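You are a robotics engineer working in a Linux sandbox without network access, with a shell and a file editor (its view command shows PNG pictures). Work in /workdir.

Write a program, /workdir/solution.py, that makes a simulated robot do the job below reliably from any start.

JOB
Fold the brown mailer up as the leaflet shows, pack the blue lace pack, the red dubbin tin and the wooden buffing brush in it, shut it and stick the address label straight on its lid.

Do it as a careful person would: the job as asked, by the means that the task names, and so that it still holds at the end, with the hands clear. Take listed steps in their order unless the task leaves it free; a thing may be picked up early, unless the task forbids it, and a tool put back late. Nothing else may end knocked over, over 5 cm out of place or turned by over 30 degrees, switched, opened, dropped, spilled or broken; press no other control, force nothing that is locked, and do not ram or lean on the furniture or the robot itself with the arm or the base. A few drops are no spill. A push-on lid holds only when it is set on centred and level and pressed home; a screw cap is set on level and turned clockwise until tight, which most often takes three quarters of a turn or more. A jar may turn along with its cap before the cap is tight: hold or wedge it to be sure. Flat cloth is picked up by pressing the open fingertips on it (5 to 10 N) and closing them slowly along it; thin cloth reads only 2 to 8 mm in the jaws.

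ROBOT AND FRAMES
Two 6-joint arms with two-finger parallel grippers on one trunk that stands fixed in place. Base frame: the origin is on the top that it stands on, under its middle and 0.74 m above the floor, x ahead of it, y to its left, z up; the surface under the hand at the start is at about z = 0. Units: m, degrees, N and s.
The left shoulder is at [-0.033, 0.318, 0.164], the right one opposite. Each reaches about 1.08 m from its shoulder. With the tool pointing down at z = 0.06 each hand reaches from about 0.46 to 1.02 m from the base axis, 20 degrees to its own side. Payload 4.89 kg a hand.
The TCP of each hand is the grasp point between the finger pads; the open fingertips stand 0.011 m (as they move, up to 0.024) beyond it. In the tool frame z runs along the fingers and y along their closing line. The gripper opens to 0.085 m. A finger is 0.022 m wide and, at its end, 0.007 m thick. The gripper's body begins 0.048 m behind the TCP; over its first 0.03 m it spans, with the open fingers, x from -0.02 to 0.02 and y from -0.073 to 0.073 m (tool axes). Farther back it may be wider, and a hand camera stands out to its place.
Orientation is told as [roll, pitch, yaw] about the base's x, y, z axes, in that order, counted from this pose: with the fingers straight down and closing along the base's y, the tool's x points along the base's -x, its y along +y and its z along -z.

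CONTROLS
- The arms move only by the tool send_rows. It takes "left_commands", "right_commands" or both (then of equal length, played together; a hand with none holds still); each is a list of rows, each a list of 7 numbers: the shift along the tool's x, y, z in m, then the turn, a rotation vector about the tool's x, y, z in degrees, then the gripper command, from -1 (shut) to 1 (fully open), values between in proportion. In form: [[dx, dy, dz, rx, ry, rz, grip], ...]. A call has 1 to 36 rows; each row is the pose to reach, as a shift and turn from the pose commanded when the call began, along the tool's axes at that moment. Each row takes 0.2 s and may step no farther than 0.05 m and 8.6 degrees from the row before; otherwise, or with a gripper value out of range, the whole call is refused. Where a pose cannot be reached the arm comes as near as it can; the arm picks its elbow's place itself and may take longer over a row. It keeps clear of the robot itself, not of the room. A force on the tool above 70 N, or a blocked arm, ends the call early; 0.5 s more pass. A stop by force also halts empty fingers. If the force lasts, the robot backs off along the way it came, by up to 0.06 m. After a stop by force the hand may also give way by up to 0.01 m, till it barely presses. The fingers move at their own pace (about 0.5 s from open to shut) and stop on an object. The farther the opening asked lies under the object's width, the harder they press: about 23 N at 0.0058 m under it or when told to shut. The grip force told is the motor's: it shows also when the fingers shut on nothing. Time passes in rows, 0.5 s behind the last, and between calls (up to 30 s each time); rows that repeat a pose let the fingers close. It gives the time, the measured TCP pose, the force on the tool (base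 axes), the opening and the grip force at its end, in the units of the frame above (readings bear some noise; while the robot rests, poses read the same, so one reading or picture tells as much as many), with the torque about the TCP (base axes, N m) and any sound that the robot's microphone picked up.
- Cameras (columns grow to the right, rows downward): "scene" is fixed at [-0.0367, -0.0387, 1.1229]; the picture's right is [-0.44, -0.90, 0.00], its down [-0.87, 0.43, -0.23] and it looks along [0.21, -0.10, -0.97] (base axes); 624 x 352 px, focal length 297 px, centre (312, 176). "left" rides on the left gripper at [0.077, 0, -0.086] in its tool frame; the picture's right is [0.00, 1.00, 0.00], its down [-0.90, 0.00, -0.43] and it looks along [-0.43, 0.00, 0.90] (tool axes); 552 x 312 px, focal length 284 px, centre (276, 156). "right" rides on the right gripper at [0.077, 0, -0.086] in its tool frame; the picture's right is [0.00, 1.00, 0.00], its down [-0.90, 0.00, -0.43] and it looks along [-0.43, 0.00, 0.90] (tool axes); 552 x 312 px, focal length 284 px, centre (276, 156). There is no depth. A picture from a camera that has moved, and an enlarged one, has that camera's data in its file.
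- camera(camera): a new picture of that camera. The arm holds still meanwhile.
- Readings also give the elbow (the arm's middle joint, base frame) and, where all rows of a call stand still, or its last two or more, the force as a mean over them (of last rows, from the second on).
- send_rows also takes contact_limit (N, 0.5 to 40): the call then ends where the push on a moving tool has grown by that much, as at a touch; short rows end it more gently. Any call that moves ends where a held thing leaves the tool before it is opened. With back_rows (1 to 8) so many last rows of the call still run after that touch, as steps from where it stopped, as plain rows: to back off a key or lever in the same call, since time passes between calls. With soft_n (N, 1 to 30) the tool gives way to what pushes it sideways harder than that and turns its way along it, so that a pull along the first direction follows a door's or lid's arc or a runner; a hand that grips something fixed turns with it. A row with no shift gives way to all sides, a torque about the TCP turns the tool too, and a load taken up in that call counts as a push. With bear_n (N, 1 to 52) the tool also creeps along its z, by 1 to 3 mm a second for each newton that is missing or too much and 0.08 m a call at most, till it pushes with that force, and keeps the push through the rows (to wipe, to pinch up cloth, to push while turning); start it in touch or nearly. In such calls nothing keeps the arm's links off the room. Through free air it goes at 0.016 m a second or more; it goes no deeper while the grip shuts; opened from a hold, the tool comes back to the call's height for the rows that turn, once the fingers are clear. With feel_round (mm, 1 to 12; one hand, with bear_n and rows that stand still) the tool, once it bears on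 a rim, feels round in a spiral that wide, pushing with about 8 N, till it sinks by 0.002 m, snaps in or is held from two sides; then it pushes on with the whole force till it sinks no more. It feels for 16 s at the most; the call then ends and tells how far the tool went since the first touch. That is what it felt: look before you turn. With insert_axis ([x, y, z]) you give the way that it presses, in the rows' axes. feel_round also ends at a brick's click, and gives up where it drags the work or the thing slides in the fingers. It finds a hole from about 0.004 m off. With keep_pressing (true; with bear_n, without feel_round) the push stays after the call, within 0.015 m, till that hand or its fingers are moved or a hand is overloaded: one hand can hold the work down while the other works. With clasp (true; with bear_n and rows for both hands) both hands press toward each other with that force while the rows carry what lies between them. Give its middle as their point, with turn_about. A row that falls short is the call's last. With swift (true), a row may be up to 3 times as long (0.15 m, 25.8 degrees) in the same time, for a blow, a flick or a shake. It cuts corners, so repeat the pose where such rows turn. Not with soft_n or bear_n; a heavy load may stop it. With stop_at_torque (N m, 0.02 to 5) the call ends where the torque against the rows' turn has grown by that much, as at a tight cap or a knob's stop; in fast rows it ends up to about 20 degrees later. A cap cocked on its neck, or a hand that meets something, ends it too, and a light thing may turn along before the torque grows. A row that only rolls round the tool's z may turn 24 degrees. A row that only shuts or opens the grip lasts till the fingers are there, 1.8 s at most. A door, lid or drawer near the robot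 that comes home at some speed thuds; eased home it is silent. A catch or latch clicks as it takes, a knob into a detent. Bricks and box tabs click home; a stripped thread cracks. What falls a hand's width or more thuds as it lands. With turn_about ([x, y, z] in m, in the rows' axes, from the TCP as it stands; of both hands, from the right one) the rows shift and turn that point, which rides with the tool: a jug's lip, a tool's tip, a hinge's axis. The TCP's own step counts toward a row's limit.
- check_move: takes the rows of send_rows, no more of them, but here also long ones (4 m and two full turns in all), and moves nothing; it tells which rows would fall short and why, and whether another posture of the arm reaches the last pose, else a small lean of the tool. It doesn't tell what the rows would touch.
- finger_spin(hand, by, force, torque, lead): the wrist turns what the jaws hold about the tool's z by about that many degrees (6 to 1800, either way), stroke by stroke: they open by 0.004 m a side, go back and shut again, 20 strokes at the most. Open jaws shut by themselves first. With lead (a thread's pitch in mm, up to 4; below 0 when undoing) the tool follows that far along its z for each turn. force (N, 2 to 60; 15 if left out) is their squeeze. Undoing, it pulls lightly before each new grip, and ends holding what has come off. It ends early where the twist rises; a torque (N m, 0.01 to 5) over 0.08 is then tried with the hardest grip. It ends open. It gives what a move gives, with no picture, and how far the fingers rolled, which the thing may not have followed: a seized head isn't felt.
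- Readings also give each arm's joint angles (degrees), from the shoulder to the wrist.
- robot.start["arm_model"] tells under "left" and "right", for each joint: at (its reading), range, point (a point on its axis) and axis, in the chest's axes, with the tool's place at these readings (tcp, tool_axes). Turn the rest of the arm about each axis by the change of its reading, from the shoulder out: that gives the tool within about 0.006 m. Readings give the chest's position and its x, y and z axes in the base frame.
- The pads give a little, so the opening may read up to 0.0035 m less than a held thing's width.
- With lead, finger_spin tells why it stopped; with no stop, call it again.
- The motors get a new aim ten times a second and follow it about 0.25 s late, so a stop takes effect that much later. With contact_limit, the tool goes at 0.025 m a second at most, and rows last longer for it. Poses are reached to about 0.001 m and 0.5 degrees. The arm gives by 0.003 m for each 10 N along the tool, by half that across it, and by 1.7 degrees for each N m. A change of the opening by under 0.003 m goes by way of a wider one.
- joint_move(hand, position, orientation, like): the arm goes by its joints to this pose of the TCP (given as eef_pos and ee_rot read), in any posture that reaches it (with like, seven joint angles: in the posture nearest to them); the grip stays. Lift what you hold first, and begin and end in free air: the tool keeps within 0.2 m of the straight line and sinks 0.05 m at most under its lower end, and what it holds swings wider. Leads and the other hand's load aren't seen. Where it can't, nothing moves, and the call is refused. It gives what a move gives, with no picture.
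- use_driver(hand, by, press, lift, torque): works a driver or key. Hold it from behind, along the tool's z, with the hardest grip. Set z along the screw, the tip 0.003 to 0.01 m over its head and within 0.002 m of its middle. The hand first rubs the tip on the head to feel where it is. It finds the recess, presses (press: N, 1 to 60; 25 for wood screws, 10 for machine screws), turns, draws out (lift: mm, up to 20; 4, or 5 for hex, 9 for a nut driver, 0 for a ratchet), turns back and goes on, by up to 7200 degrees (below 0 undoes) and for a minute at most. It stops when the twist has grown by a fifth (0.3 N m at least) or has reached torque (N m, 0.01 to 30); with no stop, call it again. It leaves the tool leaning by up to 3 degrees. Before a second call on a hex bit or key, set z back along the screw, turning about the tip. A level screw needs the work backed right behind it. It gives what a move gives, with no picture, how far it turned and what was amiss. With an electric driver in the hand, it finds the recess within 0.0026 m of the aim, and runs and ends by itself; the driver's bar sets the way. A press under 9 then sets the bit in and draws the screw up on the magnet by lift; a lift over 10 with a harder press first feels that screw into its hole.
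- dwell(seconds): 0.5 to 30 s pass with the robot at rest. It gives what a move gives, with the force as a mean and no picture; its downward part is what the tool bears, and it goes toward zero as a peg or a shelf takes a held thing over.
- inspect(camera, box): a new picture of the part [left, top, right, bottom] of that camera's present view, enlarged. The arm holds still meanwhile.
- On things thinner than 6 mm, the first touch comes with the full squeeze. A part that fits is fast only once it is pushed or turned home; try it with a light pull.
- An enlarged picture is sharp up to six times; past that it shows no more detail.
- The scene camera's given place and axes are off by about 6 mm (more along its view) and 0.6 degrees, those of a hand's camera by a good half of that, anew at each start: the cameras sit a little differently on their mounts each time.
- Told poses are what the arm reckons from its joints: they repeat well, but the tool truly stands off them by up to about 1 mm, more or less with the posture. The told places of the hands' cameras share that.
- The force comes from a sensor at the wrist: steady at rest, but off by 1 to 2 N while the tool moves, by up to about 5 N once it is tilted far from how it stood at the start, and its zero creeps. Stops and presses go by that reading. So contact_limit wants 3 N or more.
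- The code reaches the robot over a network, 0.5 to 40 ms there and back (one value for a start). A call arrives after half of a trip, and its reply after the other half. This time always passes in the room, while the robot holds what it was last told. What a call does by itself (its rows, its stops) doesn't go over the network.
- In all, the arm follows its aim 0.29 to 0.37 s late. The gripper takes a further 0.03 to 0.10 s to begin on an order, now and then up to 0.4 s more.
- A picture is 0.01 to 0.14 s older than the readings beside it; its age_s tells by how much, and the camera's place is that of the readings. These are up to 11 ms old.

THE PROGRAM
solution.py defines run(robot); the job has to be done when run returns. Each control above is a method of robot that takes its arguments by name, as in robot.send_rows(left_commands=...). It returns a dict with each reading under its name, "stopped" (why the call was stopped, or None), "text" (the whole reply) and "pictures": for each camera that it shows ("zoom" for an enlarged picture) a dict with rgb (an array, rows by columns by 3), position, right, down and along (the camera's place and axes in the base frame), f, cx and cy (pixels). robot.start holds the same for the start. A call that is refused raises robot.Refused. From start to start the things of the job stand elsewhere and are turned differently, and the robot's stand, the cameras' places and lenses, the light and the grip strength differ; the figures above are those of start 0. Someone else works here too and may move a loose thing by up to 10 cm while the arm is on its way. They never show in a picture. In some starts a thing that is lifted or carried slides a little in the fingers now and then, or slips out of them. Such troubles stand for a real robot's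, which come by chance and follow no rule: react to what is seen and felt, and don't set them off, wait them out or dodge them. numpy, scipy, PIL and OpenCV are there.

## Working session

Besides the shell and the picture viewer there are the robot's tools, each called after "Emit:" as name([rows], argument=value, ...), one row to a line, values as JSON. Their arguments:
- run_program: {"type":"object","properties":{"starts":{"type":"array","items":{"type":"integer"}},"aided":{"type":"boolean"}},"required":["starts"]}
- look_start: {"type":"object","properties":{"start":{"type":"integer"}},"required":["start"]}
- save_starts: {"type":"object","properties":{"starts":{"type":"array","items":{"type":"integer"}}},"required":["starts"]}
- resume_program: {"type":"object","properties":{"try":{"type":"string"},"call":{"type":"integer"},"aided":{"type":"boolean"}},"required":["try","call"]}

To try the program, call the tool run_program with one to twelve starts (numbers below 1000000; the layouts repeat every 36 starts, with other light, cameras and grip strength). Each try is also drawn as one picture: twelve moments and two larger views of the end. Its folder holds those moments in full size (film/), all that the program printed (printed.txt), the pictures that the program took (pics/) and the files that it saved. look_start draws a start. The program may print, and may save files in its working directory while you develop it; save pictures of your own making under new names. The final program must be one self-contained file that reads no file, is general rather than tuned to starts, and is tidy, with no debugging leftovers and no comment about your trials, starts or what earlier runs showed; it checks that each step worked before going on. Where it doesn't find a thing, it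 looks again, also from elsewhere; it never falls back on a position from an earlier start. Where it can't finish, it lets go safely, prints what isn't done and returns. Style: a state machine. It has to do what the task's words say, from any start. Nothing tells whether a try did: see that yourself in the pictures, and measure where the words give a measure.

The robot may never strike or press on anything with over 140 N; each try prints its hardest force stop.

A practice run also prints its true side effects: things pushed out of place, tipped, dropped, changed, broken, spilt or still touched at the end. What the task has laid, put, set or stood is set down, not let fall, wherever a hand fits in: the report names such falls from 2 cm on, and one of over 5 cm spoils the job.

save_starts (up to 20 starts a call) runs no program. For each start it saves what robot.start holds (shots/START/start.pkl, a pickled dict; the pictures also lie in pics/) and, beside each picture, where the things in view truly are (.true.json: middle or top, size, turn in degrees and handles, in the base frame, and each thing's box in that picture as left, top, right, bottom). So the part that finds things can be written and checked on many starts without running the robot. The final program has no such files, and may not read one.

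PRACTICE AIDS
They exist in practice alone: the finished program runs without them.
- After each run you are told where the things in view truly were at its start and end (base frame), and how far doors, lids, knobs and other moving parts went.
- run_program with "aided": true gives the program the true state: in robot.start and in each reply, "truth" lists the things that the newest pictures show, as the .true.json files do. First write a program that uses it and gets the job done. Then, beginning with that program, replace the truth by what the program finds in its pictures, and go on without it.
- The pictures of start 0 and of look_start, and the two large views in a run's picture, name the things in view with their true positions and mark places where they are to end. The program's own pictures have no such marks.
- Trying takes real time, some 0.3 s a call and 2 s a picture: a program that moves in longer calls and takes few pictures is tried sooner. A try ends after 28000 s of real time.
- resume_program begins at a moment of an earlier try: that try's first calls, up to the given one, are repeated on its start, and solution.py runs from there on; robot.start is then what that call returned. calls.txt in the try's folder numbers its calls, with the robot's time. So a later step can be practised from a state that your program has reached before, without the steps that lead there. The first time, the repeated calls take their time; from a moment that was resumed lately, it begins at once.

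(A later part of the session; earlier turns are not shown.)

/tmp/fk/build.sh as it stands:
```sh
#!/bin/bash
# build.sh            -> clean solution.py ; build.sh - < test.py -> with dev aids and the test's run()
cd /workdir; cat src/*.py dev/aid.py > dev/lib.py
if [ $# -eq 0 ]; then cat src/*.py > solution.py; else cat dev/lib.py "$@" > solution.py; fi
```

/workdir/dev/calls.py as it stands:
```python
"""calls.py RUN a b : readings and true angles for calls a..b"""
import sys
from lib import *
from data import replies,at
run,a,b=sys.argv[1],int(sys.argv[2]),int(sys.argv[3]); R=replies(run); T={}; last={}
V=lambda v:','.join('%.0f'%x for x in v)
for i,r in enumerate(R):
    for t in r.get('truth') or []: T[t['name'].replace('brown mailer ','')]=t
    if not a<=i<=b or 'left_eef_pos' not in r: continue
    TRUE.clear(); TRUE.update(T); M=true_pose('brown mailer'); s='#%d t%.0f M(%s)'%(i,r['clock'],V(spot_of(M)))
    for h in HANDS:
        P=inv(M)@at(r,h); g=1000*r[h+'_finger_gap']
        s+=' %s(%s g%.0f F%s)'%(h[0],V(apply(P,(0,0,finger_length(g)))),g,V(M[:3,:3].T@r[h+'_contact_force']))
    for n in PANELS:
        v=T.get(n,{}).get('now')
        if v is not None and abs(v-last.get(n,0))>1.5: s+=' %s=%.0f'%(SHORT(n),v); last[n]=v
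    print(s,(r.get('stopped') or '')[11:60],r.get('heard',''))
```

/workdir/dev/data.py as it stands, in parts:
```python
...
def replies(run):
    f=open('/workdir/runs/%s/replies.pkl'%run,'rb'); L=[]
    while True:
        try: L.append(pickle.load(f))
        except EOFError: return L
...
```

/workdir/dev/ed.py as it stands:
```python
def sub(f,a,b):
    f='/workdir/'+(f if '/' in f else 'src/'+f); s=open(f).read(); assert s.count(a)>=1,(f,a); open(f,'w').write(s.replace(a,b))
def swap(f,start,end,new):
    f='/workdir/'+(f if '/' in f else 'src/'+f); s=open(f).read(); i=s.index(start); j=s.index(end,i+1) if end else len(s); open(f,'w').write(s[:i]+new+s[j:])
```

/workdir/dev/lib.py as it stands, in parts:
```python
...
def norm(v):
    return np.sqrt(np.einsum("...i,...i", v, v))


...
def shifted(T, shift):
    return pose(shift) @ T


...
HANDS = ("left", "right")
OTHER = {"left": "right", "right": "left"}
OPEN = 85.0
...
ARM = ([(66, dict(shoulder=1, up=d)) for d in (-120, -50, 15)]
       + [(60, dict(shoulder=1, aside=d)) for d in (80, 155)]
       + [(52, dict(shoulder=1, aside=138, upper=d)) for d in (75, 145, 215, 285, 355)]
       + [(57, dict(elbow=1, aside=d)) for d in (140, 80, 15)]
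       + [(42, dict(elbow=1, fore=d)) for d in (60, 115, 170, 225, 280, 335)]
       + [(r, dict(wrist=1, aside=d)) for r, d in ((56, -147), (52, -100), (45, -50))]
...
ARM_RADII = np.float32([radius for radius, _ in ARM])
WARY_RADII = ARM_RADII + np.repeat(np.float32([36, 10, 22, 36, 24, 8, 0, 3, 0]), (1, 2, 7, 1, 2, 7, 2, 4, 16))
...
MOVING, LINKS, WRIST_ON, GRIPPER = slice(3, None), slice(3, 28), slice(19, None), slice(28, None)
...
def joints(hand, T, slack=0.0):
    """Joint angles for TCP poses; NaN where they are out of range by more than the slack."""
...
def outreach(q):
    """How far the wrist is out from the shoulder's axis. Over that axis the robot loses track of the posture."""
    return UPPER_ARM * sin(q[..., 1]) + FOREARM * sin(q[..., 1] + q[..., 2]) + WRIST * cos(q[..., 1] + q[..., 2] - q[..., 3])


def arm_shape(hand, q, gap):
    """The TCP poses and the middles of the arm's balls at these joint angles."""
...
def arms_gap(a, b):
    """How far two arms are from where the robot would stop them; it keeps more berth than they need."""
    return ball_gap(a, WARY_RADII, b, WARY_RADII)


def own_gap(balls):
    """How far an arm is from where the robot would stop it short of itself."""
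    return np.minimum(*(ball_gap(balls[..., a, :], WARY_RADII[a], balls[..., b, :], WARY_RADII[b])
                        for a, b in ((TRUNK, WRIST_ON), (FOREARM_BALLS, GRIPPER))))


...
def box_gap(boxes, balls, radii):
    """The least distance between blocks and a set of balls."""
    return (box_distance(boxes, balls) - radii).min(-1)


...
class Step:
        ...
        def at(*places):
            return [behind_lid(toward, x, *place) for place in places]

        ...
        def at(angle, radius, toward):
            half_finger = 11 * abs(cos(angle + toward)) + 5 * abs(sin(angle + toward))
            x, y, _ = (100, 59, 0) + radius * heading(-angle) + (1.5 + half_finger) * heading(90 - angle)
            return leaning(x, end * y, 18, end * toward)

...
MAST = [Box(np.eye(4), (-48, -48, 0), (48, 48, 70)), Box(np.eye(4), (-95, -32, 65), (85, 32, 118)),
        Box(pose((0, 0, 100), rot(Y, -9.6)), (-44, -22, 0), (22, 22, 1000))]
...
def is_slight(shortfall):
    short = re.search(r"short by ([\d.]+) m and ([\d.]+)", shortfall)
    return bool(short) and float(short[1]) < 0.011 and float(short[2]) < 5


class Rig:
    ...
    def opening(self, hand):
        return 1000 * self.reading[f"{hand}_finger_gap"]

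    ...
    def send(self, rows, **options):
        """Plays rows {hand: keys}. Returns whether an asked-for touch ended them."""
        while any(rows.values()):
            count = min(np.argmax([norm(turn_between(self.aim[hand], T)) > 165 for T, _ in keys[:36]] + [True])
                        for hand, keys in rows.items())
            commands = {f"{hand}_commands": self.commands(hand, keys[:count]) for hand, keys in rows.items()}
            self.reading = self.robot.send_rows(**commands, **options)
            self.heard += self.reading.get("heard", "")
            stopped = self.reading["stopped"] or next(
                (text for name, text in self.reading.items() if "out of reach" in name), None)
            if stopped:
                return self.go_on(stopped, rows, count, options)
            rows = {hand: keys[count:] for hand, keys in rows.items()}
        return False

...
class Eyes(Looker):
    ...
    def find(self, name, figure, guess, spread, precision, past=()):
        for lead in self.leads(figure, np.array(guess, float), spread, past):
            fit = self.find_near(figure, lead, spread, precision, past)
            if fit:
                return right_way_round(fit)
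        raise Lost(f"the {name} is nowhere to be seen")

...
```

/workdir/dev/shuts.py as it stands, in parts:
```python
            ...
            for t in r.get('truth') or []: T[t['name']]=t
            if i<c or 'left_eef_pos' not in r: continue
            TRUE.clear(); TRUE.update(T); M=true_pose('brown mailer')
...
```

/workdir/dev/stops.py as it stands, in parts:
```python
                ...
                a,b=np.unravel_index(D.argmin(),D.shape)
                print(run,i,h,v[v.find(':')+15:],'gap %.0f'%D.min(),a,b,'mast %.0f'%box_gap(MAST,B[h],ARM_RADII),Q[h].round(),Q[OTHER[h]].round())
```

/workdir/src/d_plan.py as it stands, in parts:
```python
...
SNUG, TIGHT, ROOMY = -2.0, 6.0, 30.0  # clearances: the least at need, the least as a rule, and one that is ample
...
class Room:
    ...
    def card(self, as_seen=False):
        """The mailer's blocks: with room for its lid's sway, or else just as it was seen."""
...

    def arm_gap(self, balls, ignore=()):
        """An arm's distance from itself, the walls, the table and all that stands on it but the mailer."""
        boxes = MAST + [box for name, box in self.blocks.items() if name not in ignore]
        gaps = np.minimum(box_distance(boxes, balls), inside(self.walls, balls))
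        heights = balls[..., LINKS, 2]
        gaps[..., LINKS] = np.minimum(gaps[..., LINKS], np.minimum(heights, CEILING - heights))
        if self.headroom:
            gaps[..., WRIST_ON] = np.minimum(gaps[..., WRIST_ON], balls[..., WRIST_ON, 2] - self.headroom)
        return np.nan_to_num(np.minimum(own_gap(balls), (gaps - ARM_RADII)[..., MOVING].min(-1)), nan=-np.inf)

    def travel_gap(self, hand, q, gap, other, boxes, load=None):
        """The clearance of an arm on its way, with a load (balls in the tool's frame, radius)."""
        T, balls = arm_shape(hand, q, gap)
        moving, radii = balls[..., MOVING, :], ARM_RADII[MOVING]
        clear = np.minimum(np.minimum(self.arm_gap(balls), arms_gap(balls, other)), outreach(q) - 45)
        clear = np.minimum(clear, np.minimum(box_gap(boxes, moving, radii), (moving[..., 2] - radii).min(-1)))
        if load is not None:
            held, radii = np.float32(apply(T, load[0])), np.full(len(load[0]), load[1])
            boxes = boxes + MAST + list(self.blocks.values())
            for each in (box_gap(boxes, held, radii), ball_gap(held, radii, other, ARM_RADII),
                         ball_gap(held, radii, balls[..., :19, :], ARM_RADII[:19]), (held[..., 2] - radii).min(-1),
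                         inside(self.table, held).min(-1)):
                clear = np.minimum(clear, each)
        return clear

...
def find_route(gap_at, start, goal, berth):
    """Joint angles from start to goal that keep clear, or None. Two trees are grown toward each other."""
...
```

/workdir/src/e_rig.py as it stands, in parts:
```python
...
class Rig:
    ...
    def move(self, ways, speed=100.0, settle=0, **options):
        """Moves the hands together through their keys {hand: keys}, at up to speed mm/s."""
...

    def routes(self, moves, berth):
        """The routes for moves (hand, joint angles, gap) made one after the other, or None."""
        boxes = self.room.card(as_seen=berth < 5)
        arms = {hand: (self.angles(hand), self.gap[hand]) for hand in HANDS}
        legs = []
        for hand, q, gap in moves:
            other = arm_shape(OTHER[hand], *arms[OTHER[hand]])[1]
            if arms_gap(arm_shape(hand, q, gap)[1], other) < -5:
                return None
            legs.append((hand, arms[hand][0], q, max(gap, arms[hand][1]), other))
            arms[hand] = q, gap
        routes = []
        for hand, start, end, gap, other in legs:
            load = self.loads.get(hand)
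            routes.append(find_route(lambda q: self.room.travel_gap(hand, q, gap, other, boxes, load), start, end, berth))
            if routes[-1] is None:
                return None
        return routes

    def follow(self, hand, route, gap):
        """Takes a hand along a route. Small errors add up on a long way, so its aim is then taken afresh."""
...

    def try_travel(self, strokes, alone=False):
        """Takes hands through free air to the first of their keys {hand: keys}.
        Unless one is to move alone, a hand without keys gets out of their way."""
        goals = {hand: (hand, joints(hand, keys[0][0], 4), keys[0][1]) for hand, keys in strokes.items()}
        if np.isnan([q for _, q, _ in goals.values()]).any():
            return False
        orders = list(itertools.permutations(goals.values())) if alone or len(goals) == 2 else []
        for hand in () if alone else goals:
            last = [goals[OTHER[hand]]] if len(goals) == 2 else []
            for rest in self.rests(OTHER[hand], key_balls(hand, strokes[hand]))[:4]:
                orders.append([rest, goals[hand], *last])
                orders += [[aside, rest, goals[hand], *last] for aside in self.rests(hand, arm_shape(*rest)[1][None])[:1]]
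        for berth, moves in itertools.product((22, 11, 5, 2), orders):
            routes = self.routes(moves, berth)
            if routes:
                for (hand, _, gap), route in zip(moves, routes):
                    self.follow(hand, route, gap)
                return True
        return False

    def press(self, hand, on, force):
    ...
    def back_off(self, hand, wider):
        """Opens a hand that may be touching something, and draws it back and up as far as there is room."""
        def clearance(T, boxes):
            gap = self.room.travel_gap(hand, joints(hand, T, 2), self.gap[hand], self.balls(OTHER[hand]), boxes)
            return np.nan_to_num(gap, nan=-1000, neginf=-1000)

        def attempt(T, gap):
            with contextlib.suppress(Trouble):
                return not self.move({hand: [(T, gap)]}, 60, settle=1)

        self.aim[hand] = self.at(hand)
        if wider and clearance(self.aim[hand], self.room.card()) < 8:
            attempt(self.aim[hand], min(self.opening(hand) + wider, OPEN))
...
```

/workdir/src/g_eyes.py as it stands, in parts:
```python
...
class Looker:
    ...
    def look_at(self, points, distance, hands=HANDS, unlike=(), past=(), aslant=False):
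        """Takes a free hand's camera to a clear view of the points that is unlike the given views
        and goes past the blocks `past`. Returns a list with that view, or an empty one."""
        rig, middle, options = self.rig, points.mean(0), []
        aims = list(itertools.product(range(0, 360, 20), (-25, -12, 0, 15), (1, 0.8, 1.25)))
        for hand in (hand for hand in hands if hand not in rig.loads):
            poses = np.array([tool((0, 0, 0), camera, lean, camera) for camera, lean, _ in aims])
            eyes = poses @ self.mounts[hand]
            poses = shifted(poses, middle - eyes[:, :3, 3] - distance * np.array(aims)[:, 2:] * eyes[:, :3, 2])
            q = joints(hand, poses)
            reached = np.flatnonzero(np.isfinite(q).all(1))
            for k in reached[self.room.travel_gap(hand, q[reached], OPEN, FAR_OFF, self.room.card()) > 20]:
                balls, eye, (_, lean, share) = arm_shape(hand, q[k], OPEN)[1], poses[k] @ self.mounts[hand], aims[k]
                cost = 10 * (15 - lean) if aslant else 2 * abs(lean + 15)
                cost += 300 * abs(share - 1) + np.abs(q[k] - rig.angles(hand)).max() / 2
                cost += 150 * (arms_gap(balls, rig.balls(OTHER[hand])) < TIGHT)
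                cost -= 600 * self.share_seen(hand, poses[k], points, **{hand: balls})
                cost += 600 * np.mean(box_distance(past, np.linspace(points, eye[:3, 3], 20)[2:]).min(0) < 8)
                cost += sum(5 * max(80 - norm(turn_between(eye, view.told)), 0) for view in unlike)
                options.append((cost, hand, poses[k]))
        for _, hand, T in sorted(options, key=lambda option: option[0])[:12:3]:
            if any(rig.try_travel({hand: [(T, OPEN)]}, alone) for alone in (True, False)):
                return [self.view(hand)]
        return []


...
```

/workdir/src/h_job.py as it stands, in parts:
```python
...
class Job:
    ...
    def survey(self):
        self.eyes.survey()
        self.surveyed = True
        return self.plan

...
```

```bash
cd /workdir/dev; ./build.sh dev/t_rec.py >/dev/null 2>&1 || (cd ..; dev/build.sh dev/t_rec.py); cat > stops2.py <<'E'
from lib import *
from data import *
import sys,glob,os
runs=sorted(os.path.basename(os.path.dirname(p)) for p in glob.glob('/workdir/runs/0[89]*/replies.pkl'))
for run in runs:
    seen=set()
    try: R=replies(run)
    except Exception as e: print(run,e); continue
    for i,r in enumerate(R):
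        for k,v in r.items():
            if 'out of reach' in k and 'left_eef_pos' in r and ('other' in v or 'body' in v):
                h=k.split()[0]
                Q={a:joints(a,at(r,a),20) for a in HANDS}; B={a:arm_shape(a,Q[a],1000*r[a+'_finger_gap'])[1] for a in HANDS}
                key=tuple(Q[h].round(-1))
                if key in seen: continue
                seen.add(key)
                o=B[OTHER[h]]
                D=norm(B[h][:,None]-o)-WARY_RADII[:,None]-WARY_RADII
                a,b=np.unravel_index(D.argmin(),D.shape)
                print(run,i,h[0],v[v.find(':')+25:].replace('short by ','').replace(' degrees',''),'wary %.0f'%D.min(),a,b,'own %.0f'%own_gap(B[h]),'mast %.0f'%box_gap(MAST,B[h],ARM_RADII),Q[h].round(),Q[OTHER[h]].round())
E
python stops2.py 2>&1 | tail -40; python - <<'E'
import sys; sys.path.insert(0,'/workdir/dev')
from lib import *
for i,(r,p) in enumerate(ARM): print(i,r,WARY_RADII[i]-r,p) if i<36 else None
E
```

```text
081_start0 98 r robot's body; 0.002 m and 3.0) wary 55 19 25 own 2 mast 101 [  97.  -13.  159.  154.   93. -108.] [ 68.  30. 108. 139. 108. -85.]
081_start0 146 l robot's body; 0.008 m and 0.0) wary -1 34 0 own 101 mast 59 [ 80.  38.  88. 126.  90. 106.] [100. -21. 106.  85.  90. -56.]
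081_start18 86 r other arm; 0.005 m and 0.0) wary -14 19 24 own 71 mast 58 [  87.  -20.  149.  129.   90. -115.] [ 72.  32. 103. 137. 108. -85.]
081_start18 89 l other arm; 0.01 m and 0.0) wary -13 24 19 own 122 mast 65 [ 72.  32. 104. 137. 108. -85.] [  87.  -20.  149.  129.   90. -115.]
081_start21 23 l other arm; 0.037 m and 3.0) wary 4 24 19 own 102 mast 110 [ 67.   6.  93. 111.  91. 148.] [  71.  -25.  109.   71.   98. -149.]
081_start23 26 l other arm; 0.014 m and 8.0) wary -2 22 19 own 98 mast 73 [69. 35. 59. 75. 87.  6.] [  71.  -25.  109.   71.   98. -150.]
081_start7 34 r other arm; 0.037 m and 4.0) wary 11 26 22 own 84 mast 115 [  73.   27.   76.  109.   77. -120.] [-11. -34. 135.  86.  87. 169.]
081_start8 59 r robot's body; 0.004 m and 0.0) wary 8 34 0 own 101 mast 66 [ 83.  37.  89. 127.  90.  83.] [-80. -21. 106.  85.  90.   4.]
083_start113 79 r other arm; 0.006 m and 0.0) wary -4 23 19 own 101 mast 53 [ 64.  53.  54. 107.  90.  68.] [ 25. -12. 157. 135.  66.  23.]
083_start129 454 r other arm; 0.045 m and 4.0) wary 7 25 22 own 115 mast 132 [ 50.  40.  53.  89. 101.  70.] [ 6. 19. 95. 75. 80. 78.]
085_start169 182 r other arm; 0.006 m and 3.0) wary 2 19 23 own 101 mast 39 [101. -22. 107.  87.  90. 145.] [ 72.  18.  78.  88.  81. -47.]
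086_start166 56 r robot's body; 0.009 m and 0.0) wary 122 10 31 own 2 mast 144 [-79. -31. 159. 140.  87.  14.] [40. -5. 94. 89. 90. 39.]
086_start166 72 r robot's body; 0.0 m and 5.0) wary 320 12 25 own 14 mast 306 [-149.  -13.  132.   64.  104.  110.] [40. -5. 94. 89. 90. 39.]
086_start166 76 r robot's body; 0.009 m and 0.0) wary 88 10 31 own 2 mast 95 [-74. -38. 159. 131.  88.  21.] [40. -5. 94. 89. 90. 39.]
087_start192 71 r other arm; 0.006 m and 0.0) wary 6 22 24 own 101 mast 66 [  62.   47.   67.  114.   90. -134.] [ 32.  -6. 158. 150.  59.  48.]
088_start195 47 l robot's body; 0.007 m and 1.0) wary 181 10 31 own 4 mast 234 [-91. -20. 159. 139.  90. -75.] [ 40.  -5.  94.  89.  90. 150.]
089_start216 73 l other arm; 0.009 m and 4.0) wary -1 24 31 own 134 mast 74 [  63.   22.  112.  135.  119. -131.] [ 43. -41. 128.  87.  90. 163.]
089_start218 42 l other arm; 0.04 m and 5.0) wary -4 41 24 own 101 mast 86 [ 60. -21. 106.  85.  90.  20.] [ 64.  27. 115. 171.  85.  53.]
089_start222 46 r robot's body; 0.012 m and 1.0) wary 233 8 31 own 3 mast 155 [-36. -20. 159. 139.  90.  11.] [ 40.  -5.  94.  89.  90. 133.]
089_start246 126 l other arm; 0.022 m and 1.0) wary 5 22 26 own 101 mast 177 [   4.    1.  131.  133.   90. -134.] [  59.   27.   90.  117.   90. -163.]
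089_start246 128 r other arm; 0.011 m and 0.0) wary 6 26 22 own 101 mast 122 [  59.   27.   89.  116.   90. -163.] [   4.    1.  131.  132.   90. -135.]
089_start246 161 l other arm; 0.038 m and 4.0) wary -1 22 25 own 98 mast 177 [  -2.   -5.  130.  135.   88. -140.] [  59.   30.   86.  116.   90. -164.]
089_start246 164 r other arm; 0.013 m and 0.0) wary 4 26 22 own 101 mast 119 [  59.   28.   82.  110.   90. -164.] [  -2.   -5.  130.  135.   88. -140.]
089_start249 312 l other arm; 0.012 m and 4.0) wary 10 10 31 own 67 mast 251 [-77. -15. 142. 105.  81. -12.] [  67.    5.   88.  115.   79. -155.]
092_start219 71 r other arm; 0.005 m and 0.0) wary -0 26 19 own 100 mast 64 [ 63.  45.  70. 115.  90.  47.] [ 37.  -7. 157. 145.  60.  54.]
092_start220 505 r other arm; 0.016 m and 1.0) wary 11 26 22 own 111 mast 149 [50. 23. 76. 92. 98. 50.] [19. 17. 97. 75. 86. 65.]
092_start234 1 l robot's body; 0.024 m and 1.0) wary 171 35 7 own 87 mast -20 [ 79. -14. 101.  91.  79.  81.] [-36.  -3. 101.  99.  90. -36.]
092_start238 28 l other arm; 0.002 m and 4.0) wary 11 22 31 own 108 mast 133 [ 68.  20.  90. 119.  96. 137.] [  71.  -25.  109.   71.   98. -150.]
092_start238 49 r other arm; 0.007 m and 0.0) wary 11 19 24 own 110 mast 30 [  70.  -25.  107.   69.   98. -150.] [ 68.  18.  88. 115.  96. 137.]
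092_start238 56 l other arm; 0.01 m and 0.0) wary -3 24 19 own 108 mast 137 [ 68.  17.  86. 112.  96. 137.] [  74.  -25.  106.   69.   98. -146.]
0 66 36.0 {'shoulder': 1, 'up': -120}
1 66 10.0 {'shoulder': 1, 'up': -50}
2 66 10.0 {'shoulder': 1, 'up': 15}
3 60 22.0 {'shoulder': 1, 'aside': 80}
4 60 22.0 {'shoulder': 1, 'aside': 155}
5 52 22.0 {'shoulder': 1, 'aside': 138, 'upper': 75}
6 52 22.0 {'shoulder': 1, 'aside': 138, 'upper': 145}
7 52 22.0 {'shoulder': 1, 'aside': 138, 'upper': 215}
8 52 22.0 {'shoulder': 1, 'aside': 138, 'upper': 285}
9 52 22.0 {'shoulder': 1, 'aside': 138, 'upper': 355}
10 57 36.0 {'elbow': 1, 'aside': 140}
11 57 24.0 {'elbow': 1, 'aside': 80}
12 57 24.0 {'elbow': 1, 'aside': 15}
13 42 8.0 {'elbow': 1, 'fore': 60}
14 42 8.0 {'elbow': 1, 'fore': 115}
15 42 8.0 {'elbow': 1, 'fore': 170}
16 42 8.0 {'elbow': 1, 'fore': 225}
17 42 8.0 {'elbow': 1, 'fore': 280}
18 42 8.0 {'elbow': 1, 'fore': 335}
19 56 8.0 {'wrist': 1, 'aside': -147}
20 52 0.0 {'wrist': 1, 'aside': -100}
21 45 0.0 {'wrist': 1, 'aside': -50}
22 42 3.0 {'wrist': 1, 'ahead': -8}
23 42 3.0 {'wrist': 1, 'ahead': 45}
24 42 3.0 {'tcp': 1, 'x': 0, 'z': -262}
25 42 3.0 {'tcp': 1, 'x': 0, 'z': -235}
26 41 0.0 {'tcp': 1, 'x': 0, 'z': -205}
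27 40 0.0 {'tcp': 1, 'x': 0, 'z': -175}
28 40 0.0 {'tcp': 1, 'x': 0, 'z': -140}
29 39 0.0 {'tcp': 1, 'x': 0, 'z': -105}
30 34 0.0 {'tcp': 1, 'x': 0, 'z': -72}
31 20 0.0 {'tcp': 1, 'x': 81, 'z': -94}
32 13 0.0 {'tcp': 1, 'x': 55, 'z': -110}
33 24 0.0 {'tcp': 1, 'x': -42, 'z': -93}
34 21 0.0 {'tcp': 1, 'y': 43, 'pad': 0.24, 'z': -66}
35 22 0.0 {'tcp': 1, 'y': 30, 'pad': 0.56, 'z': -35}
```

```bash
cd /workdir/dev; cat > near.py <<'E'
from lib import *
from data import *
import sys,glob,os,collections
runs=sorted(os.path.basename(os.path.dirname(p)) for p in glob.glob('/workdir/runs/0[89]*/replies.pkl') if os.path.basename(os.path.dirname(p))>'087')
best=collections.defaultdict(list)
for run in runs:
    R=[r for r in replies(run) if 'left_eef_pos' in r and not any('out of reach' in k for k in r)]
    B={a:arm_shape(a,joints(a,np.array([at(r,a) for r in R]),20),1000*np.array([r[a+'_finger_gap'] for r in R]))[1] for a in HANDS}
    D=norm(B['left'][:,:,None]-B['right'][:,None])-WARY_RADII[:,None]-WARY_RADII
    D=np.nan_to_num(D,nan=999); D=np.minimum(D,D.transpose(0,2,1)).min(0)
    for a in range(len(ARM)):
        for b in range(a,len(ARM)):
            if D[a,b]<20: best[a,b].append(int(D[a,b]))
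for k in sorted(best): print(k,sorted(best[k])[:8])
E
python near.py
```

```text
(0, 34) [15]
(0, 35) [19, 19]
(1, 35) [18]
(2, 33) [15]
(2, 34) [12, 19]
(2, 35) [10, 16]
(2, 36) [18]
(2, 37) [19]
(2, 39) [0, 15]
(2, 40) [2]
(2, 41) [2]
(3, 37) [6, 18]
(3, 38) [10]
(3, 39) [8]
(3, 40) [16]
(4, 31) [6, 11, 12]
(4, 33) [14, 18]
(4, 34) [19]
(4, 35) [9]
(4, 36) [10]
(4, 37) [8]
(4, 38) [16]
(4, 40) [19]
(4, 41) [6, 15]
(5, 33) [8]
(6, 25) [19]
(6, 26) [18]
(6, 31) [19]
(7, 24) [7]
(7, 25) [8]
(7, 26) [15]
(7, 39) [15]
(8, 24) [8]
(8, 25) [19]
(8, 38) [10, 12]
(8, 39) [10, 16]
(10, 22) [17]
(10, 23) [5, 9]
(10, 24) [9]
(10, 25) [8, 10]
(10, 26) [7, 11]
(10, 27) [8, 15]
(10, 28) [12]
(10, 31) [16, 19]
(12, 19) [4]
(12, 25) [19]
(12, 26) [10]
(12, 27) [4]
(12, 28) [5]
(12, 29) [16]
(12, 31) [7]
(12, 38) [17]
(13, 31) [6]
(14, 24) [11]
(14, 25) [18]
(15, 24) [8]
(15, 25) [9]
(16, 24) [9]
(16, 25) [10, 19]
(17, 24) [9, 17]
(17, 25) [8, 13]
(17, 26) [19]
(19, 19) [19]
(19, 20) [10, 16, 17]
(19, 21) [8, 13, 13, 15, 17]
(19, 22) [5, 5, 6, 7, 8, 9, 10, 12]
(19, 23) [7, 10, 12, 13]
(19, 24) [-3, 3, 5, 5, 8, 11, 11, 11]
(19, 25) [2, 3, 5, 7, 8, 14, 15, 17]
(19, 26) [-1, 0, 8, 10, 18, 19, 19]
(19, 27) [0, 0, 10, 13, 16]
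(19, 28) [9, 10, 18]
(19, 31) [17]
(19, 33) [10]
(19, 38) [18]
(19, 39) [15]
(20, 22) [16, 19]
(22, 24) [1, 5, 5, 8, 11, 14, 14, 15]
(22, 25) [0, 9, 9, 10, 11, 12, 13, 14]
(22, 26) [3, 13, 14, 15, 16]
(22, 27) [10, 14, 15]
(22, 28) [15, 15, 19]
(22, 29) [18]
(22, 31) [7, 10, 15, 17]
(22, 33) [8, 18]
(22, 34) [16, 18, 18]
(22, 35) [19]
(23, 24) [8, 14, 15, 17]
(23, 25) [15]
(23, 31) [12]
(23, 33) [7, 10]
(24, 25) [19]
(24, 33) [16]
(24, 34) [11, 12]
(24, 35) [1, 13, 17]
(24, 36) [13]
(24, 37) [9]
(24, 40) [12]
(24, 41) [-2]
(25, 33) [19]
(25, 35) [9, 12, 15]
(25, 36) [13, 19]
(25, 37) [19]
(26, 35) [14]
(26, 36) [13]
(26, 37) [10]
(27, 31) [8]
(27, 33) [13]
(27, 37) [12]
(28, 31) [7, 11, 12, 12, 12, 13, 13, 13]
(28, 33) [7, 19]
(28, 38) [18]
(29, 31) [4, 4, 4, 5, 5, 5, 5, 5]
(29, 33) [18, 18, 18, 18, 19, 19, 19, 19]
(29, 34) [17, 17]
(29, 39) [19]
(30, 31) [6, 13, 13, 17, 17, 17, 18, 18]
(30, 33) [15, 15, 15, 16, 16, 16, 16, 16]
(30, 34) [16]
(30, 35) [18]
(31, 31) [13]
(31, 33) [9, 9, 12, 14, 16, 18, 18, 19]
(31, 34) [5, 5, 5, 5, 6, 6, 6, 7]
(31, 35) [7, 7, 9, 11, 14, 15, 15, 16]
(31, 36) [15, 16, 16, 18]
(31, 37) [19]
(31, 38) [3, 5, 5, 5, 6, 6, 6, 6]
(31, 39) [8, 9, 10, 11, 13, 14, 15, 15]
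(31, 40) [18]
(32, 38) [19]
(33, 33) [-3, -2, 9, 13, 13, 14, 15, 16]
(33, 34) [4, 4, 4, 4, 4, 5, 5, 5]
(33, 35) [10, 12, 12, 12, 12, 13, 13, 13]
(33, 36) [13, 19]
(33, 37) [15]
(33, 38) [3, 4, 4, 4, 4, 5, 5, 5]
(33, 39) [12, 12, 12, 13, 13, 13, 14, 14]
(34, 35) [8, 9, 16, 17, 17]
(34, 36) [12, 14]
(34, 37) [19, 19]
(34, 39) [8, 10, 12, 13, 19]
(34, 40) [12, 12, 17, 18, 19]
(34, 41) [17]
(35, 35) [15, 18, 19]
(35, 36) [13, 17, 18, 19]
(35, 37) [16, 17, 18, 19]
(35, 38) [5, 11, 15, 17]
(35, 39) [17, 18]
(35, 40) [16, 19]
(35, 41) [11, 15, 19]
(36, 38) [11, 17]
(36, 39) [15, 19]
(37, 39) [13, 19]
(38, 39) [6, 6, 13, 15, 15, 15, 16]
(38, 40) [12, 12, 18, 18, 19]
(39, 39) [15, 16]
(39, 40) [13, 14, 18, 18, 19, 19, 19, 19]
(39, 41) [10, 10, 16, 17, 18, 19, 19, 19]
```

```bash
cd /workdir/dev; cp -r ../src /tmp/src_092; python - <<'E'
from ed import sub
sub('d_plan.py','''    def travel_gap(self, hand, q, gap, other, boxes, load=None):
        """The clearance of an arm on its way, with a load (balls in the tool's frame, radius)."""
        T, balls = arm_shape(hand, q, gap)
        moving, radii = balls[..., MOVING, :], ARM_RADII[MOVING]
        clear = np.minimum(np.minimum(self.arm_gap(balls), arms_gap(balls, other)), outreach(q) - 45)
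''','''    def travel_gap(self, hand, q, gap, other, boxes, load=None, shy=0.0):
        """The clearance of an arm on its way, with a load (balls in the tool's frame, radius).
        Its distances from itself and from the other arm count as smaller by `shy`."""
        T, balls = arm_shape(hand, q, gap)
        moving, radii = balls[..., MOVING, :], ARM_RADII[MOVING]
        clear = np.minimum(np.minimum(self.arm_gap(balls, shy=shy), arms_gap(balls, other) - shy), outreach(q) - 45)
''')
sub('d_plan.py','''    def arm_gap(self, balls, ignore=()):''','''    def arm_gap(self, balls, ignore=(), shy=0.0):''')
sub('d_plan.py','''np.minimum(own_gap(balls), (gaps - ARM_RADII)''','''np.minimum(own_gap(balls) - shy, (gaps - ARM_RADII)''')
sub('e_rig.py','''    def routes(self, moves, berth):''','''    def routes(self, moves, berth, shy):''')
sub('e_rig.py','''other) < -5:''','''other) < shy - 5:''')
sub('e_rig.py','''            load = self.loads.get(hand)
            routes.append(find_route(lambda q: self.room.travel_gap(hand, q, gap, other, boxes, load), start, end, berth))
''','''            gap_at = functools.partial(self.room.travel_gap, hand, gap=gap, other=other, boxes=boxes,
                                       load=self.loads.get(hand), shy=shy)
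            routes.append(find_route(gap_at, start, end, berth))
''')
sub('e_rig.py','''    def try_travel(self, strokes, alone=False):
        """Takes hands through free air to the first of their keys {hand: keys}.
        Unless one is to move alone, a hand without keys gets out of their way."""''','''    def try_travel(self, strokes, alone=False, shy=0.0):
        """Takes hands through free air to the first of their keys {hand: keys}.
        Unless one is to move alone, a hand without keys gets out of their way.
        Where the robot stops them short of itself, they draw apart and go on with a wider berth."""''')
sub('e_rig.py','''            routes = self.routes(moves, berth)
            if routes:
                for (hand, _, gap), route in zip(moves, routes):
                    self.follow(hand, route, gap)
                return True
        return False
''','''            routes = self.routes(moves, berth, shy)
            if routes:
                break
        else:
            return False
        try:
            for (hand, _, gap), route in zip(moves, routes):
                self.follow(hand, route, gap)
            return True
        except Cramped:
            for hand in 2 * tuple(goals if alone else HANDS):
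                self.make_room(hand, shy + 10)
            if shy >= 20:
                raise
            return self.try_travel(strokes, alone, shy + 10)

    def clearance(self, hand, T, boxes, shy=0.0):
        gap = self.room.travel_gap(hand, joints(hand, T, 2), self.gap[hand], self.balls(OTHER[hand]), boxes,
                                   self.loads.get(hand), shy)
        return np.nan_to_num(gap, nan=-1000, neginf=-1000)

    def attempt(self, hand, T, gap):
        """Whether a short, straight move went through."""
        with contextlib.suppress(Trouble):
            return not self.move({hand: [(T, gap)]}, 60, settle=1)

    def make_room(self, hand, shy):
        """Takes a hand in free air one step toward where it has most room."""
        ways = shifted(self.aim[hand], list(itertools.product((0, -12, 12), repeat=3)))
        clear = self.clearance(hand, ways, self.room.card(), shy)
        better = [ways[k] for k in np.argsort(-clear)[:3] if clear[0] < min(clear[k], ROOMY)]
        any(self.attempt(hand, T, self.gap[hand]) for T in better)
''')
sub('e_rig.py','''        def clearance(T, boxes):
            gap = self.room.travel_gap(hand, joints(hand, T, 2), self.gap[hand], self.balls(OTHER[hand]), boxes)
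            return np.nan_to_num(gap, nan=-1000, neginf=-1000)

        def attempt(T, gap):
            with contextlib.suppress(Trouble):
                return not self.move({hand: [(T, gap)]}, 60, settle=1)

        self.aim[hand] = self.at(hand)
''','''        clearance, attempt = functools.partial(self.clearance, hand), functools.partial(self.attempt, hand)
        self.aim[hand] = self.at(hand)
''')
sub('g_eyes.py','''                cost += 150 * (arms_gap(balls, rig.balls(OTHER[hand])) < TIGHT)
''','''                cost += 150 * crowded
''')
sub('g_eyes.py','''                cost = 10 * (15 - lean) if aslant''','''                crowded = arms_gap(balls, rig.balls(OTHER[hand])) < 20
                cost = 10 * (15 - lean) if aslant''')
sub('g_eyes.py','''                options.append((cost, hand, poses[k]))
        for _, hand, T in sorted(options, key=lambda option: option[0])[:12:3]:
            if any(rig.try_travel({hand: [(T, OPEN)]}, alone) for alone in (True, False)):''','''                options.append((cost, hand, poses[k], crowded))
        for _, hand, T, crowded in sorted(options, key=lambda option: option[0])[:12:3]:
            if any(rig.try_travel({hand: [(T, OPEN)]}, alone) for alone in (not crowded, crowded)):''')
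sub('h_job.py','''        self.surveyed = True
''','''        self.surveyed, self.setbacks = True, 0
''')
E
cat build.sh; cat t_rec.py | head -80; sed -n 175,370p ../src/g_eyes.py
```

```text
#!/bin/bash
# build.sh            -> clean solution.py ; build.sh - < test.py -> with dev aids and the test's run()
cd /workdir; cat src/*.py dev/aid.py > dev/lib.py
if [ $# -eq 0 ]; then cat src/*.py > solution.py; else cat dev/lib.py "$@" > solution.py; fi
import pickle, traceback, sys
def V(v): return ','.join('%.0f' % x for x in v)
class Rec(Spy):
    """Records every reply, for replay."""
    def __init__(s, robot):
        s.replies, s.pics, s.job = [], [], None
        s.out, s.rep = open('trace.txt', 'w'), open('replies.pkl', 'wb')
        Spy.__init__(s, robot)
    def note(s, r):
        Spy.note(s, r)
        bare = {k: v for k, v in r.items() if k not in ('pictures', 'text')}
        bare['pictures'] = {c: {k: v for k, v in p.items() if k != 'rgb'} for c, p in (r.get('pictures') or {}).items()}
        pickle.dump(bare, s.rep); s.rep.flush()
        for n in s.fresh: SEEN[n] = s.calls
        j = s.job
        for c, p in bare['pictures'].items():
            e = dict(call=s.calls + 1, cam=c, tag='/'.join(f.name for f in traceback.extract_stack()[-9:-3] if '<' not in f.name), pic=p, true=dict(TRUE), fresh=list(s.fresh))
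            if j: e.update(at={h: j.rig.at(h) for h in HANDS}, aim=dict(j.rig.aim), gap=dict(j.rig.gap), prior=j.room.mailer, folds=dict(j.room.folds), angles=dict(j.room.angles))
            s.pics.append(e)
        if r.get('stopped') and 'as was asked' not in r['stopped']: s.say('   #%d stop: %s' % (s.calls + 1, r['stopped'][:90]))
        if r.get('heard'): s.say('   #%d heard %s' % (s.calls + 1, r['heard']))
        return r
    def say(s, text): print(text, file=s.out, flush=True)
SEEN = {}
def errors(j):
    room, out = j.room, ''
    if room.mailer is None: return ''
    if 'brown mailer' in TRUE:
        e = spot_of(inv(true_pose('brown mailer')) @ room.mailer)
        if norm(e * (1, 1, 2)) > 2.5: out += ' ERR(%s)%s' % (V(e), '' if j.robot.calls - SEEN['brown mailer'] < 3 else 'old')
    return out
def traced(j, name):
    state = getattr(j, name)
    def wrapper():
        R, room = j.robot, j.room
        if name in ('plan', 'verify'):
            pickle.dump(dict(room=room, lenses=j.eyes.lenses, mounts=j.eyes.mounts, aim=j.rig.aim, gap=j.rig.gap, state=name,
                             job={k: getattr(j, k) for k in ('itinerary', 'way', 'hauls_made', 'setbacks')}), open('s%d.pkl' % R.calls, 'wb'))
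        head, c0, p0, way, haul = '#%d t%.0f %s' % (R.calls, j.rig.reading['clock'], name), time.process_time(), len(R.pics), j.way, j.haul
        if name == 'drag': head += ' %s%s to %s' % (haul[0][0], '@' if 'push' in haul[1].legs else '_' if 'on' in haul[1].legs else '>', V(spot_of(haul[2][-1])))
        elif way and name not in ('plan', 'verify', 'recover'): head += ' ' + way.hand[0]
        try:
            return state()
        except Exception as e:
            head += ' !!%s: %s [%s]' % (type(e).__name__, str(e)[:110], '/'.join(f.name for f in traceback.extract_tb(e.__traceback__)[2:7]))
            raise
        finally:
            if name == 'survey' and room.mailer is not None:
                head += ' table %s walls %s %s' % (V(room.table.ravel()), V(room.walls.ravel()), [V(b.frame[:2, 3]) for k, b in room.blocks.items() if 'clut' in k])
                for n in room.frames:
                    try: head += ' %s(%s)' % (SHORT(n), V(wrap(spot_of(room.frames[n]) - true_spot(n), np.array([1e9, 1e9, 180])))) if n != 'label' else ''
                    except KeyError: head += ' %s@%s' % (SHORT(n), V(spot_of(room.frames[n])))
            if name in ('plan', 'survey') and room.mailer is not None: head += ' @' + V(spot_of(room.mailer))
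            if name != 'drag': head += errors(j)
            if name == 'verify':
                last = j.__dict__.setdefault('last', {})
                for n in PANELS:
                    t, m = TRUE.get(n, {}).get('now'), room.angles.get(n, 0)
                    if abs((t or m) - last.get(n, 0)) > 4: head += ' %s=%s%s' % (SHORT(n), '%.0f' % t if t is not None else '', '/%.0f' % m if t is None or abs(m - t) > 4 else ''); last[n] = t or m
                for n in [NAMES[x] for x in way.step.result if x in NAMES] + ['address label'] * (way.step.name in ('label', 'smooth')):
                    if n in TRUE: head += ' %s t%s' % (V(spot_of(inv(true_pose('brown mailer')) @ true_pose(n))), TRUE[n].get('tilt'))
                if j.label_spot: head += ' label ' + V(j.label_spot)
            R.say(head + ' p%d c%.0f' % (len(R.pics) - p0, time.process_time() - c0))
            pickle.dump(R.pics, open('log.pkl', 'wb'))
    wrapper.__name__ = name
    return wrapper
def instrument(j):
    j.robot.job = j
    for name in ['survey', 'plan', 'drag', 'latch', 'stow', 'stick', 'verify', 'recover', 'finish'] + [f.__name__ for f in j.steps.values()]:
        setattr(j, name, traced(j, name))
    j.steps = {k: getattr(j, f.__name__) for k, f in j.steps.items()}
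class Here(pickle.Unpickler):
    def find_class(s, m, n): return globals()[n] if n in globals() and not m.startswith(('numpy', 'builtins')) else super().find_class(m, n)
RESUME = {508: '/workdir/runs/089_start249/s284.pkl', 659: '/workdir/runs/089_start245/s379.pkl'}
def restore(R, path):
    S = Here(open(path, 'rb')).load()
    R.start = dict(R.dwell(seconds=0.5), pictures={c: R.camera(camera=c)['pictures'][c] for c in ('scene', 'left', 'right')})
    j = Job(R); j.room.__dict__.update(S['room'].__dict__); j.__dict__.update(S['job']); j.surveyed = True
    j.eyes.lenses, j.eyes.mounts, j.eyes.newest = S['lenses'], S['mounts'], {}; j.rig.gap = S['gap']
    instrument(j); j.survey = getattr(j, S['state'])
            if stayed:
                break
            survey = []
        for reaches in ((25, 16, 10), (8, 6, 4, 3)):
            fit = Fit(figure, survey + views, fit.state, ROUGH, reaches, lenses)
            for lens in lenses:
                own = [view.lens is lens for view in survey + views]
                lens.wobble = 0.7 if (fit.counts * fit.shares)[own].sum() > 100 else lens.wobble
        room.put("mailer", fit.state)

    def search(self, figure, views, guess, spread):
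        """The best fit on the table near a guess, of a figure or else of one that the thing may have after a fall,
        and the state at which it is worth looking again. Either may be None."""
        low, high = np.clip([guess[:2] - 250, guess[:2] + 250], *self.room.table)
        for each in [figure, *figure.tumbled]:
            fit = best_match(each, views, low, high, guess, spread)
            if fit:
                return fit, fit.state
        place = red_speck(views, self.room.table) if views and figure.colour == "red" else None
        return None, None if place is None else np.array([*place, 0])

    def find_near(self, upright, state, spread, precision, past):
        """Fits a figure near a state to within `precision`, or returns None. Where the cameras
        don't show it well enough from where they are, a hand goes to look, from several sides."""
        figure, distance = upright, 190 + 0.7 * norm(upright.marks - upright.marks.mean(0)).max()
        views, looked, misses = self.views_of(apply(lying(*state[:3]), figure.marks)), [], 0
        while True:
            fit = Fit(figure, views, state, spread) if views else None
            if fit and fit.is_sure():
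                lead = fit.state
            else:
                fit, lead = self.search(upright, views, state, spread) if looked else (None, None)
            if fit and (fit.doubt() < precision or len(looked) > 2) or not fit and misses > 3:
                return fit
            figure, misses = (fit.figure, misses) if fit else (upright, misses + 1)
            state, farther = (state, 150 * (misses > 1)) if lead is None else (lead, 0)
            new = self.look_at(apply(lying(*state[:3]), figure.marks), distance + farther, unlike=looked, past=past,
                               aslant=figure.shows_aslant_only or bool(figure.tumbled) and misses > 1)
            if fit and not new:
                return fit
            views, looked = (views if fit else looked[-1:]) + new, looked + new

    def leads(self, figure, guess, spread, past):
        """Where a thing may be: at the guess, or else wherever looks all over the table show a sign of it."""
        yield guess
        (x0, y0), (x1, y1) = self.room.table
        places = dots(np.linspace(x0 + 150, x1 - 150, 3), np.arange(y0 + 150, y1, 340), 0)[:, :2]
        for place in sorted(places, key=lambda place: norm(place - guess[:2])):
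            for view in self.look_at(patch(*place, 150), 500, past=past):
                _, lead = self.search(figure, [view], np.array([*place, *guess[2:]]), spread)
                if lead is not None:
                    yield lead

    def find(self, name, figure, guess, spread, precision, past=()):
        for lead in self.leads(figure, np.array(guess, float), spread, past):
            fit = self.find_near(figure, lead, spread, precision, past)
            if fit:
                return right_way_round(fit)
        raise Lost(f"the {name} is nowhere to be seen")

    def find_thing(self, name, precision):
        """Finds the feeder, the board or one of the goods again. Returns how far it has moved."""
        room, before = self.room, spot_of(self.room.frames[name])
        for _ in range(2):
            level = room.frames[name][2, 3]
            figure = goods_figure(name, level) if name in GOODS else FIGURES[name]
            figure = self.seen_as[name] if self.seen_as[name] in figure.tumbled else figure
            fit = self.find(name, figure, spot_of(room.frames[name]), ROUGH, precision, room.card())
            spot, self.seen_as[name] = fit.state, fit.figure
            room.put(name, (*spot[:2], before[2] + wrap(spot[2] - before[2], figure.period)))
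            if room.frames[name][2, 3] == level:
                break
        return spot_distance(spot_of(room.frames[name]), before)

    def sees_in_place(self, name, hand):
        """Whether one of the goods still lies where it did, as a hand astride it sees it."""
        figure, spot, views = self.seen_as[name], spot_of(self.room.frames[name]), [self.view(hand)]
        guesses = [spot] + [found for found, _ in locate(figure, views, spot[:2] - 60, spot[:2] + 60)]
        fit = max((Fit(figure, views, guess, ROUGH) for guess in guesses), key=lambda each: each.share)
        return fit.share > 0.83 * figure.least_share and norm(fit.state[:2] - spot[:2]) < 10

    def sees_packed(self, name):
        """Whether one of the goods lies in the mailer. The walls may hide a part of it, and all the colour
        of one that is upside down: of that, only the fingers tell that they held it till it was down."""
        room, figure, place = self.room, goods_figure(name, CARD), spot_of(self.room.frames[name])
        if self.seen_as[name].shows_aslant_only and room.level_at(place) == CARD:
            return True
        marks = apply(lying(*place), figure.marks)
        for look in (lambda: self.views_of(marks, HANDS), lambda: self.look_at(marks, 260, past=room.card())):
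            views = look() if room.level_at(place) == CARD else []
            for spot, score in locate(figure, views, place[:2] - 25, place[:2] + 25)[:1] if views else []:
                if score > 0.3 and room.level_at(spot) == CARD:
                    return True
        self.find_thing(name, 5)
        return room.frames[name][2, 3] == CARD

    def mailer_guess(self, folds, angles):
        """The mailer's figure, its state as last seen and how far that may be off."""
        figure = MailerFigure(angles, folds)
        return (figure, np.array([*spot_of(self.room.mailer), *(figure.angles.get(name, 0) for name in figure.loose)]),
                np.array([8, 8, 3, *figure.loose.values()]))

    def adopt(self, fit):
        self.room.put("mailer", fit.state)
        self.room.angles = fit.figure.angles_at(fit.state)

    def find_mailer(self, precision=2.2):
        self.adopt(self.find("mailer", *self.mailer_guess(self.room.folds, self.room.angles), precision))

    def check_mailer(self, **held):
        """Makes sure, without moving, that the mailer is where it was, if with some creases held at other angles."""
        figure, guess, spread = self.mailer_guess(self.room.folds, {**self.room.angles, **held})
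        marks = apply(self.room.mailer, figure.marks)
        for cameras in (HANDS, ("scene", *HANDS)):
            views = self.views_of(marks, cameras)
            fit = Fit(figure, views, guess, spread / 4, (12, 8, 5, 3)) if views else None
            if fit and fit.is_sure() and fit.doubt() < 2.2:
                break
        if fit and fit.counts.sum() > 25:
            if fit.share < 0.45 or spot_distance(fit.state[:3], guess[:3]) > 9:
                raise Moved("the mailer has moved")
            self.room.put("mailer", fit.state)

    def sees_folded(self, result):
        """Finds how far the creases have gone toward a step's result, and tells whether that is far enough."""
        def reached(fit):
            return all(fit.figure.angles_at(fit.state)[name] > angle - spring for name, angle in result.items()
                       for kind, spring in SPRING.items() if name.endswith(kind))

        room, fits = self.room, []
        guesses = [self.mailer_guess({**room.folds, **result}, {**room.angles, **result})]
        for share in (0.5, 0):
            partly = {name: share * angle + (1 - share) * room.angles.get(name, 0) for name, angle in result.items()}
            guesses.append(self.mailer_guess(room.folds, {**room.angles, **partly}))
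        telling = np.vstack([apply(room.mailer @ panel_poses(figure.angles)[name], PANELS[name][2])
                             for figure, _, _ in guesses for name in result])
        views, looked = self.views_of(apply(room.mailer, guesses[0][0].marks)), []
        for attempt in range(3):
            if attempt:
                looked += self.look_at(telling, 360, unlike=looked)
            seen = looked if len(looked) > 1 else views + looked
            fits = [Fit(figure, seen, guess, spread) for figure, guess, spread in guesses if seen]
            if looked and not any(fit.is_sure() for fit in fits):
                fits = [best_match(figure, seen, guess[:2] - 150, guess[:2] + 150, guess, spread) or fit
                        for fit, (figure, guess, spread) in zip(fits, guesses)]
            leads = [250] + [fit.lead_over(fits[0]) for fit in fits[1:]]
            if fits and fits[0].is_sure() and reached(fits[0]) and leads[1] < 250 and leads[2] < -250:
                break
        if not fits:
            raise Trouble("no camera gets a view of the mailer")
        self.adopt(fits[np.argmax(leads)])
        return reached(fits[np.argmax(leads)])

    def sees_ears_in(self, ears):
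        """Whether bare table shows wherever these ears would stand if they were still out."""
        room, looked = self.room, []
        before, room.angles = room.angles, {**room.angles, **ears}
        self.find_mailer(4)
        angles = {**room.angles, **ears}
        places = [[apply(room.mailer @ panel_poses({**angles, ear: angle})[ear], PANELS[ear][2])
                   for angle in range(-75, 31, 15)] for ear in ears]
        outlines, (x0, y0), (x1, y1) = np.reshape(places, (-1, 3)), *room.table
        table = along_outline(np.array([(x0, y0, 0), (x1, y0, 0), (x1, y1, 0), (x0, y1, 0)]), 20)
        things = [apply(room.mailer @ T, along_outline(PANELS[name][2], 10)) for name, T in panel_poses(angles).items()]
        things += [face for name in ("leaflet", "board") for face in FIGURES[name].faces(spot_of(room.frames[name]))]
        counts, views = np.zeros((*np.shape(places)[:2], 2)), self.views_of(outlines, HANDS)
        for attempt in range(3):
            if attempt:
                views = self.look_at(outlines, 260, unlike=looked)
                looked += views
            for view in views:
                bare = view.open * view.silhouette([table]) * (1 - cv2.dilate(view.silhouette(things), np.ones((15, 15))))
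                votes = np.dstack([bare * (view.colour("brown") > 0.7), bare])
                counts += [[votes[view.silhouette([face]) > 0].sum(0) for face in faces] for faces in places]
            if (np.median(counts[..., 1], 1) > 250).all():
                break
        out = (counts[..., 0] > 0.8 * counts[..., 1] + 40).any(1)
        room.angles.update({ear: before.get(ear, 0) if is_out else 85 for ear, is_out in zip(ears, out)})
        return not out.any()

    def check_feeder(self, hand):
        """Makes sure, from beside it, that the feeder is where it was."""
        fit = feeder_body([self.view(hand)], spot_of(self.room.frames["feeder"]))
        if fit.counts.sum() > 20 and fit.share < 0.2:
            raise Moved("the feeder has moved")

    def find_stuck_label(self):
        """The label's spot on the lid, in the mailer's frame, or None."""
        place, views = self.room.mailer @ pose((*LABEL_AT[:2], 0)), []
        for _ in range(2):
            views += self.look_at(apply(place, STUCK_LABEL.blanks), 260, unlike=views)
            fit = best_match(STUCK_LABEL, views, place[:2, 3] - 70, place[:2, 3] + 70, np.zeros(3), ROUGH)
            if fit:
                self.find_mailer()
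                x, y, yaw = spot_of(inv(self.room.mailer) @ lying(*fit.state))
                return x, y, wrap(yaw, 180)
```

```bash
cd /workdir/dev; sed -n 80,120p t_rec.py; ls ../runs/092_start220/s5*.pkl; python calls.py 092_start220 498 506 | cut -c1-220
```

```text
    instrument(j); j.survey = getattr(j, S['state'])
    return j
def run(robot):
    import types
    m = sys.modules[Room.__module__] = types.ModuleType(Room.__module__); m.__dict__.update(globals())
    R = Rec(robot)
    if robot.start['clock'] > 5: j = restore(R, RESUME[min(RESUME, key=lambda t: abs(t - robot.start['clock']))])
    else: j = Job(R); instrument(j)
    j.run()
    print('t%.0f calls %d pics %d cpu %.0f' % (j.rig.reading['clock'], R.calls, len(R.pics), time.process_time()))
../runs/092_start220/s50.pkl
../runs/092_start220/s500.pkl
../runs/092_start220/s504.pkl
../runs/092_start220/s505.pkl
../runs/092_start220/s509.pkl
../runs/092_start220/s513.pkl
../runs/092_start220/s517.pkl
../runs/092_start220/s521.pkl
../runs/092_start220/s525.pkl
../runs/092_start220/s529.pkl
#498 t970 M(327,181,40) l(53,-14,99 g24 F-1,0,1) r(-12,16,78 g0 F1,-1,14) fw=89 bw=91 l=91 tf=88 rfe=90 rbe=90 row=90 rwt=86 riw=93 rlw=90 lfe=90 lbe=90 low=90 lwt=84 liw=95 llw=90  
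#499 t973 M(327,181,40) l(52,-41,143 g24 F-1,1,1) r(-12,16,78 g0 F1,-1,14)  
#500 t975 M(327,181,40) l(52,-41,142 g24 F-0,1,1) r(-13,16,105 g0 F1,0,0)  
#501 t978 M(327,181,40) l(52,-41,143 g24 F-0,1,0) r(11,5,214 g85 F0,-0,1)  
#505 t979 M(327,181,40) l(52,-41,142 g24 F-0,1,1) r(-3,-16,233 g85 F1,1,1)  
```

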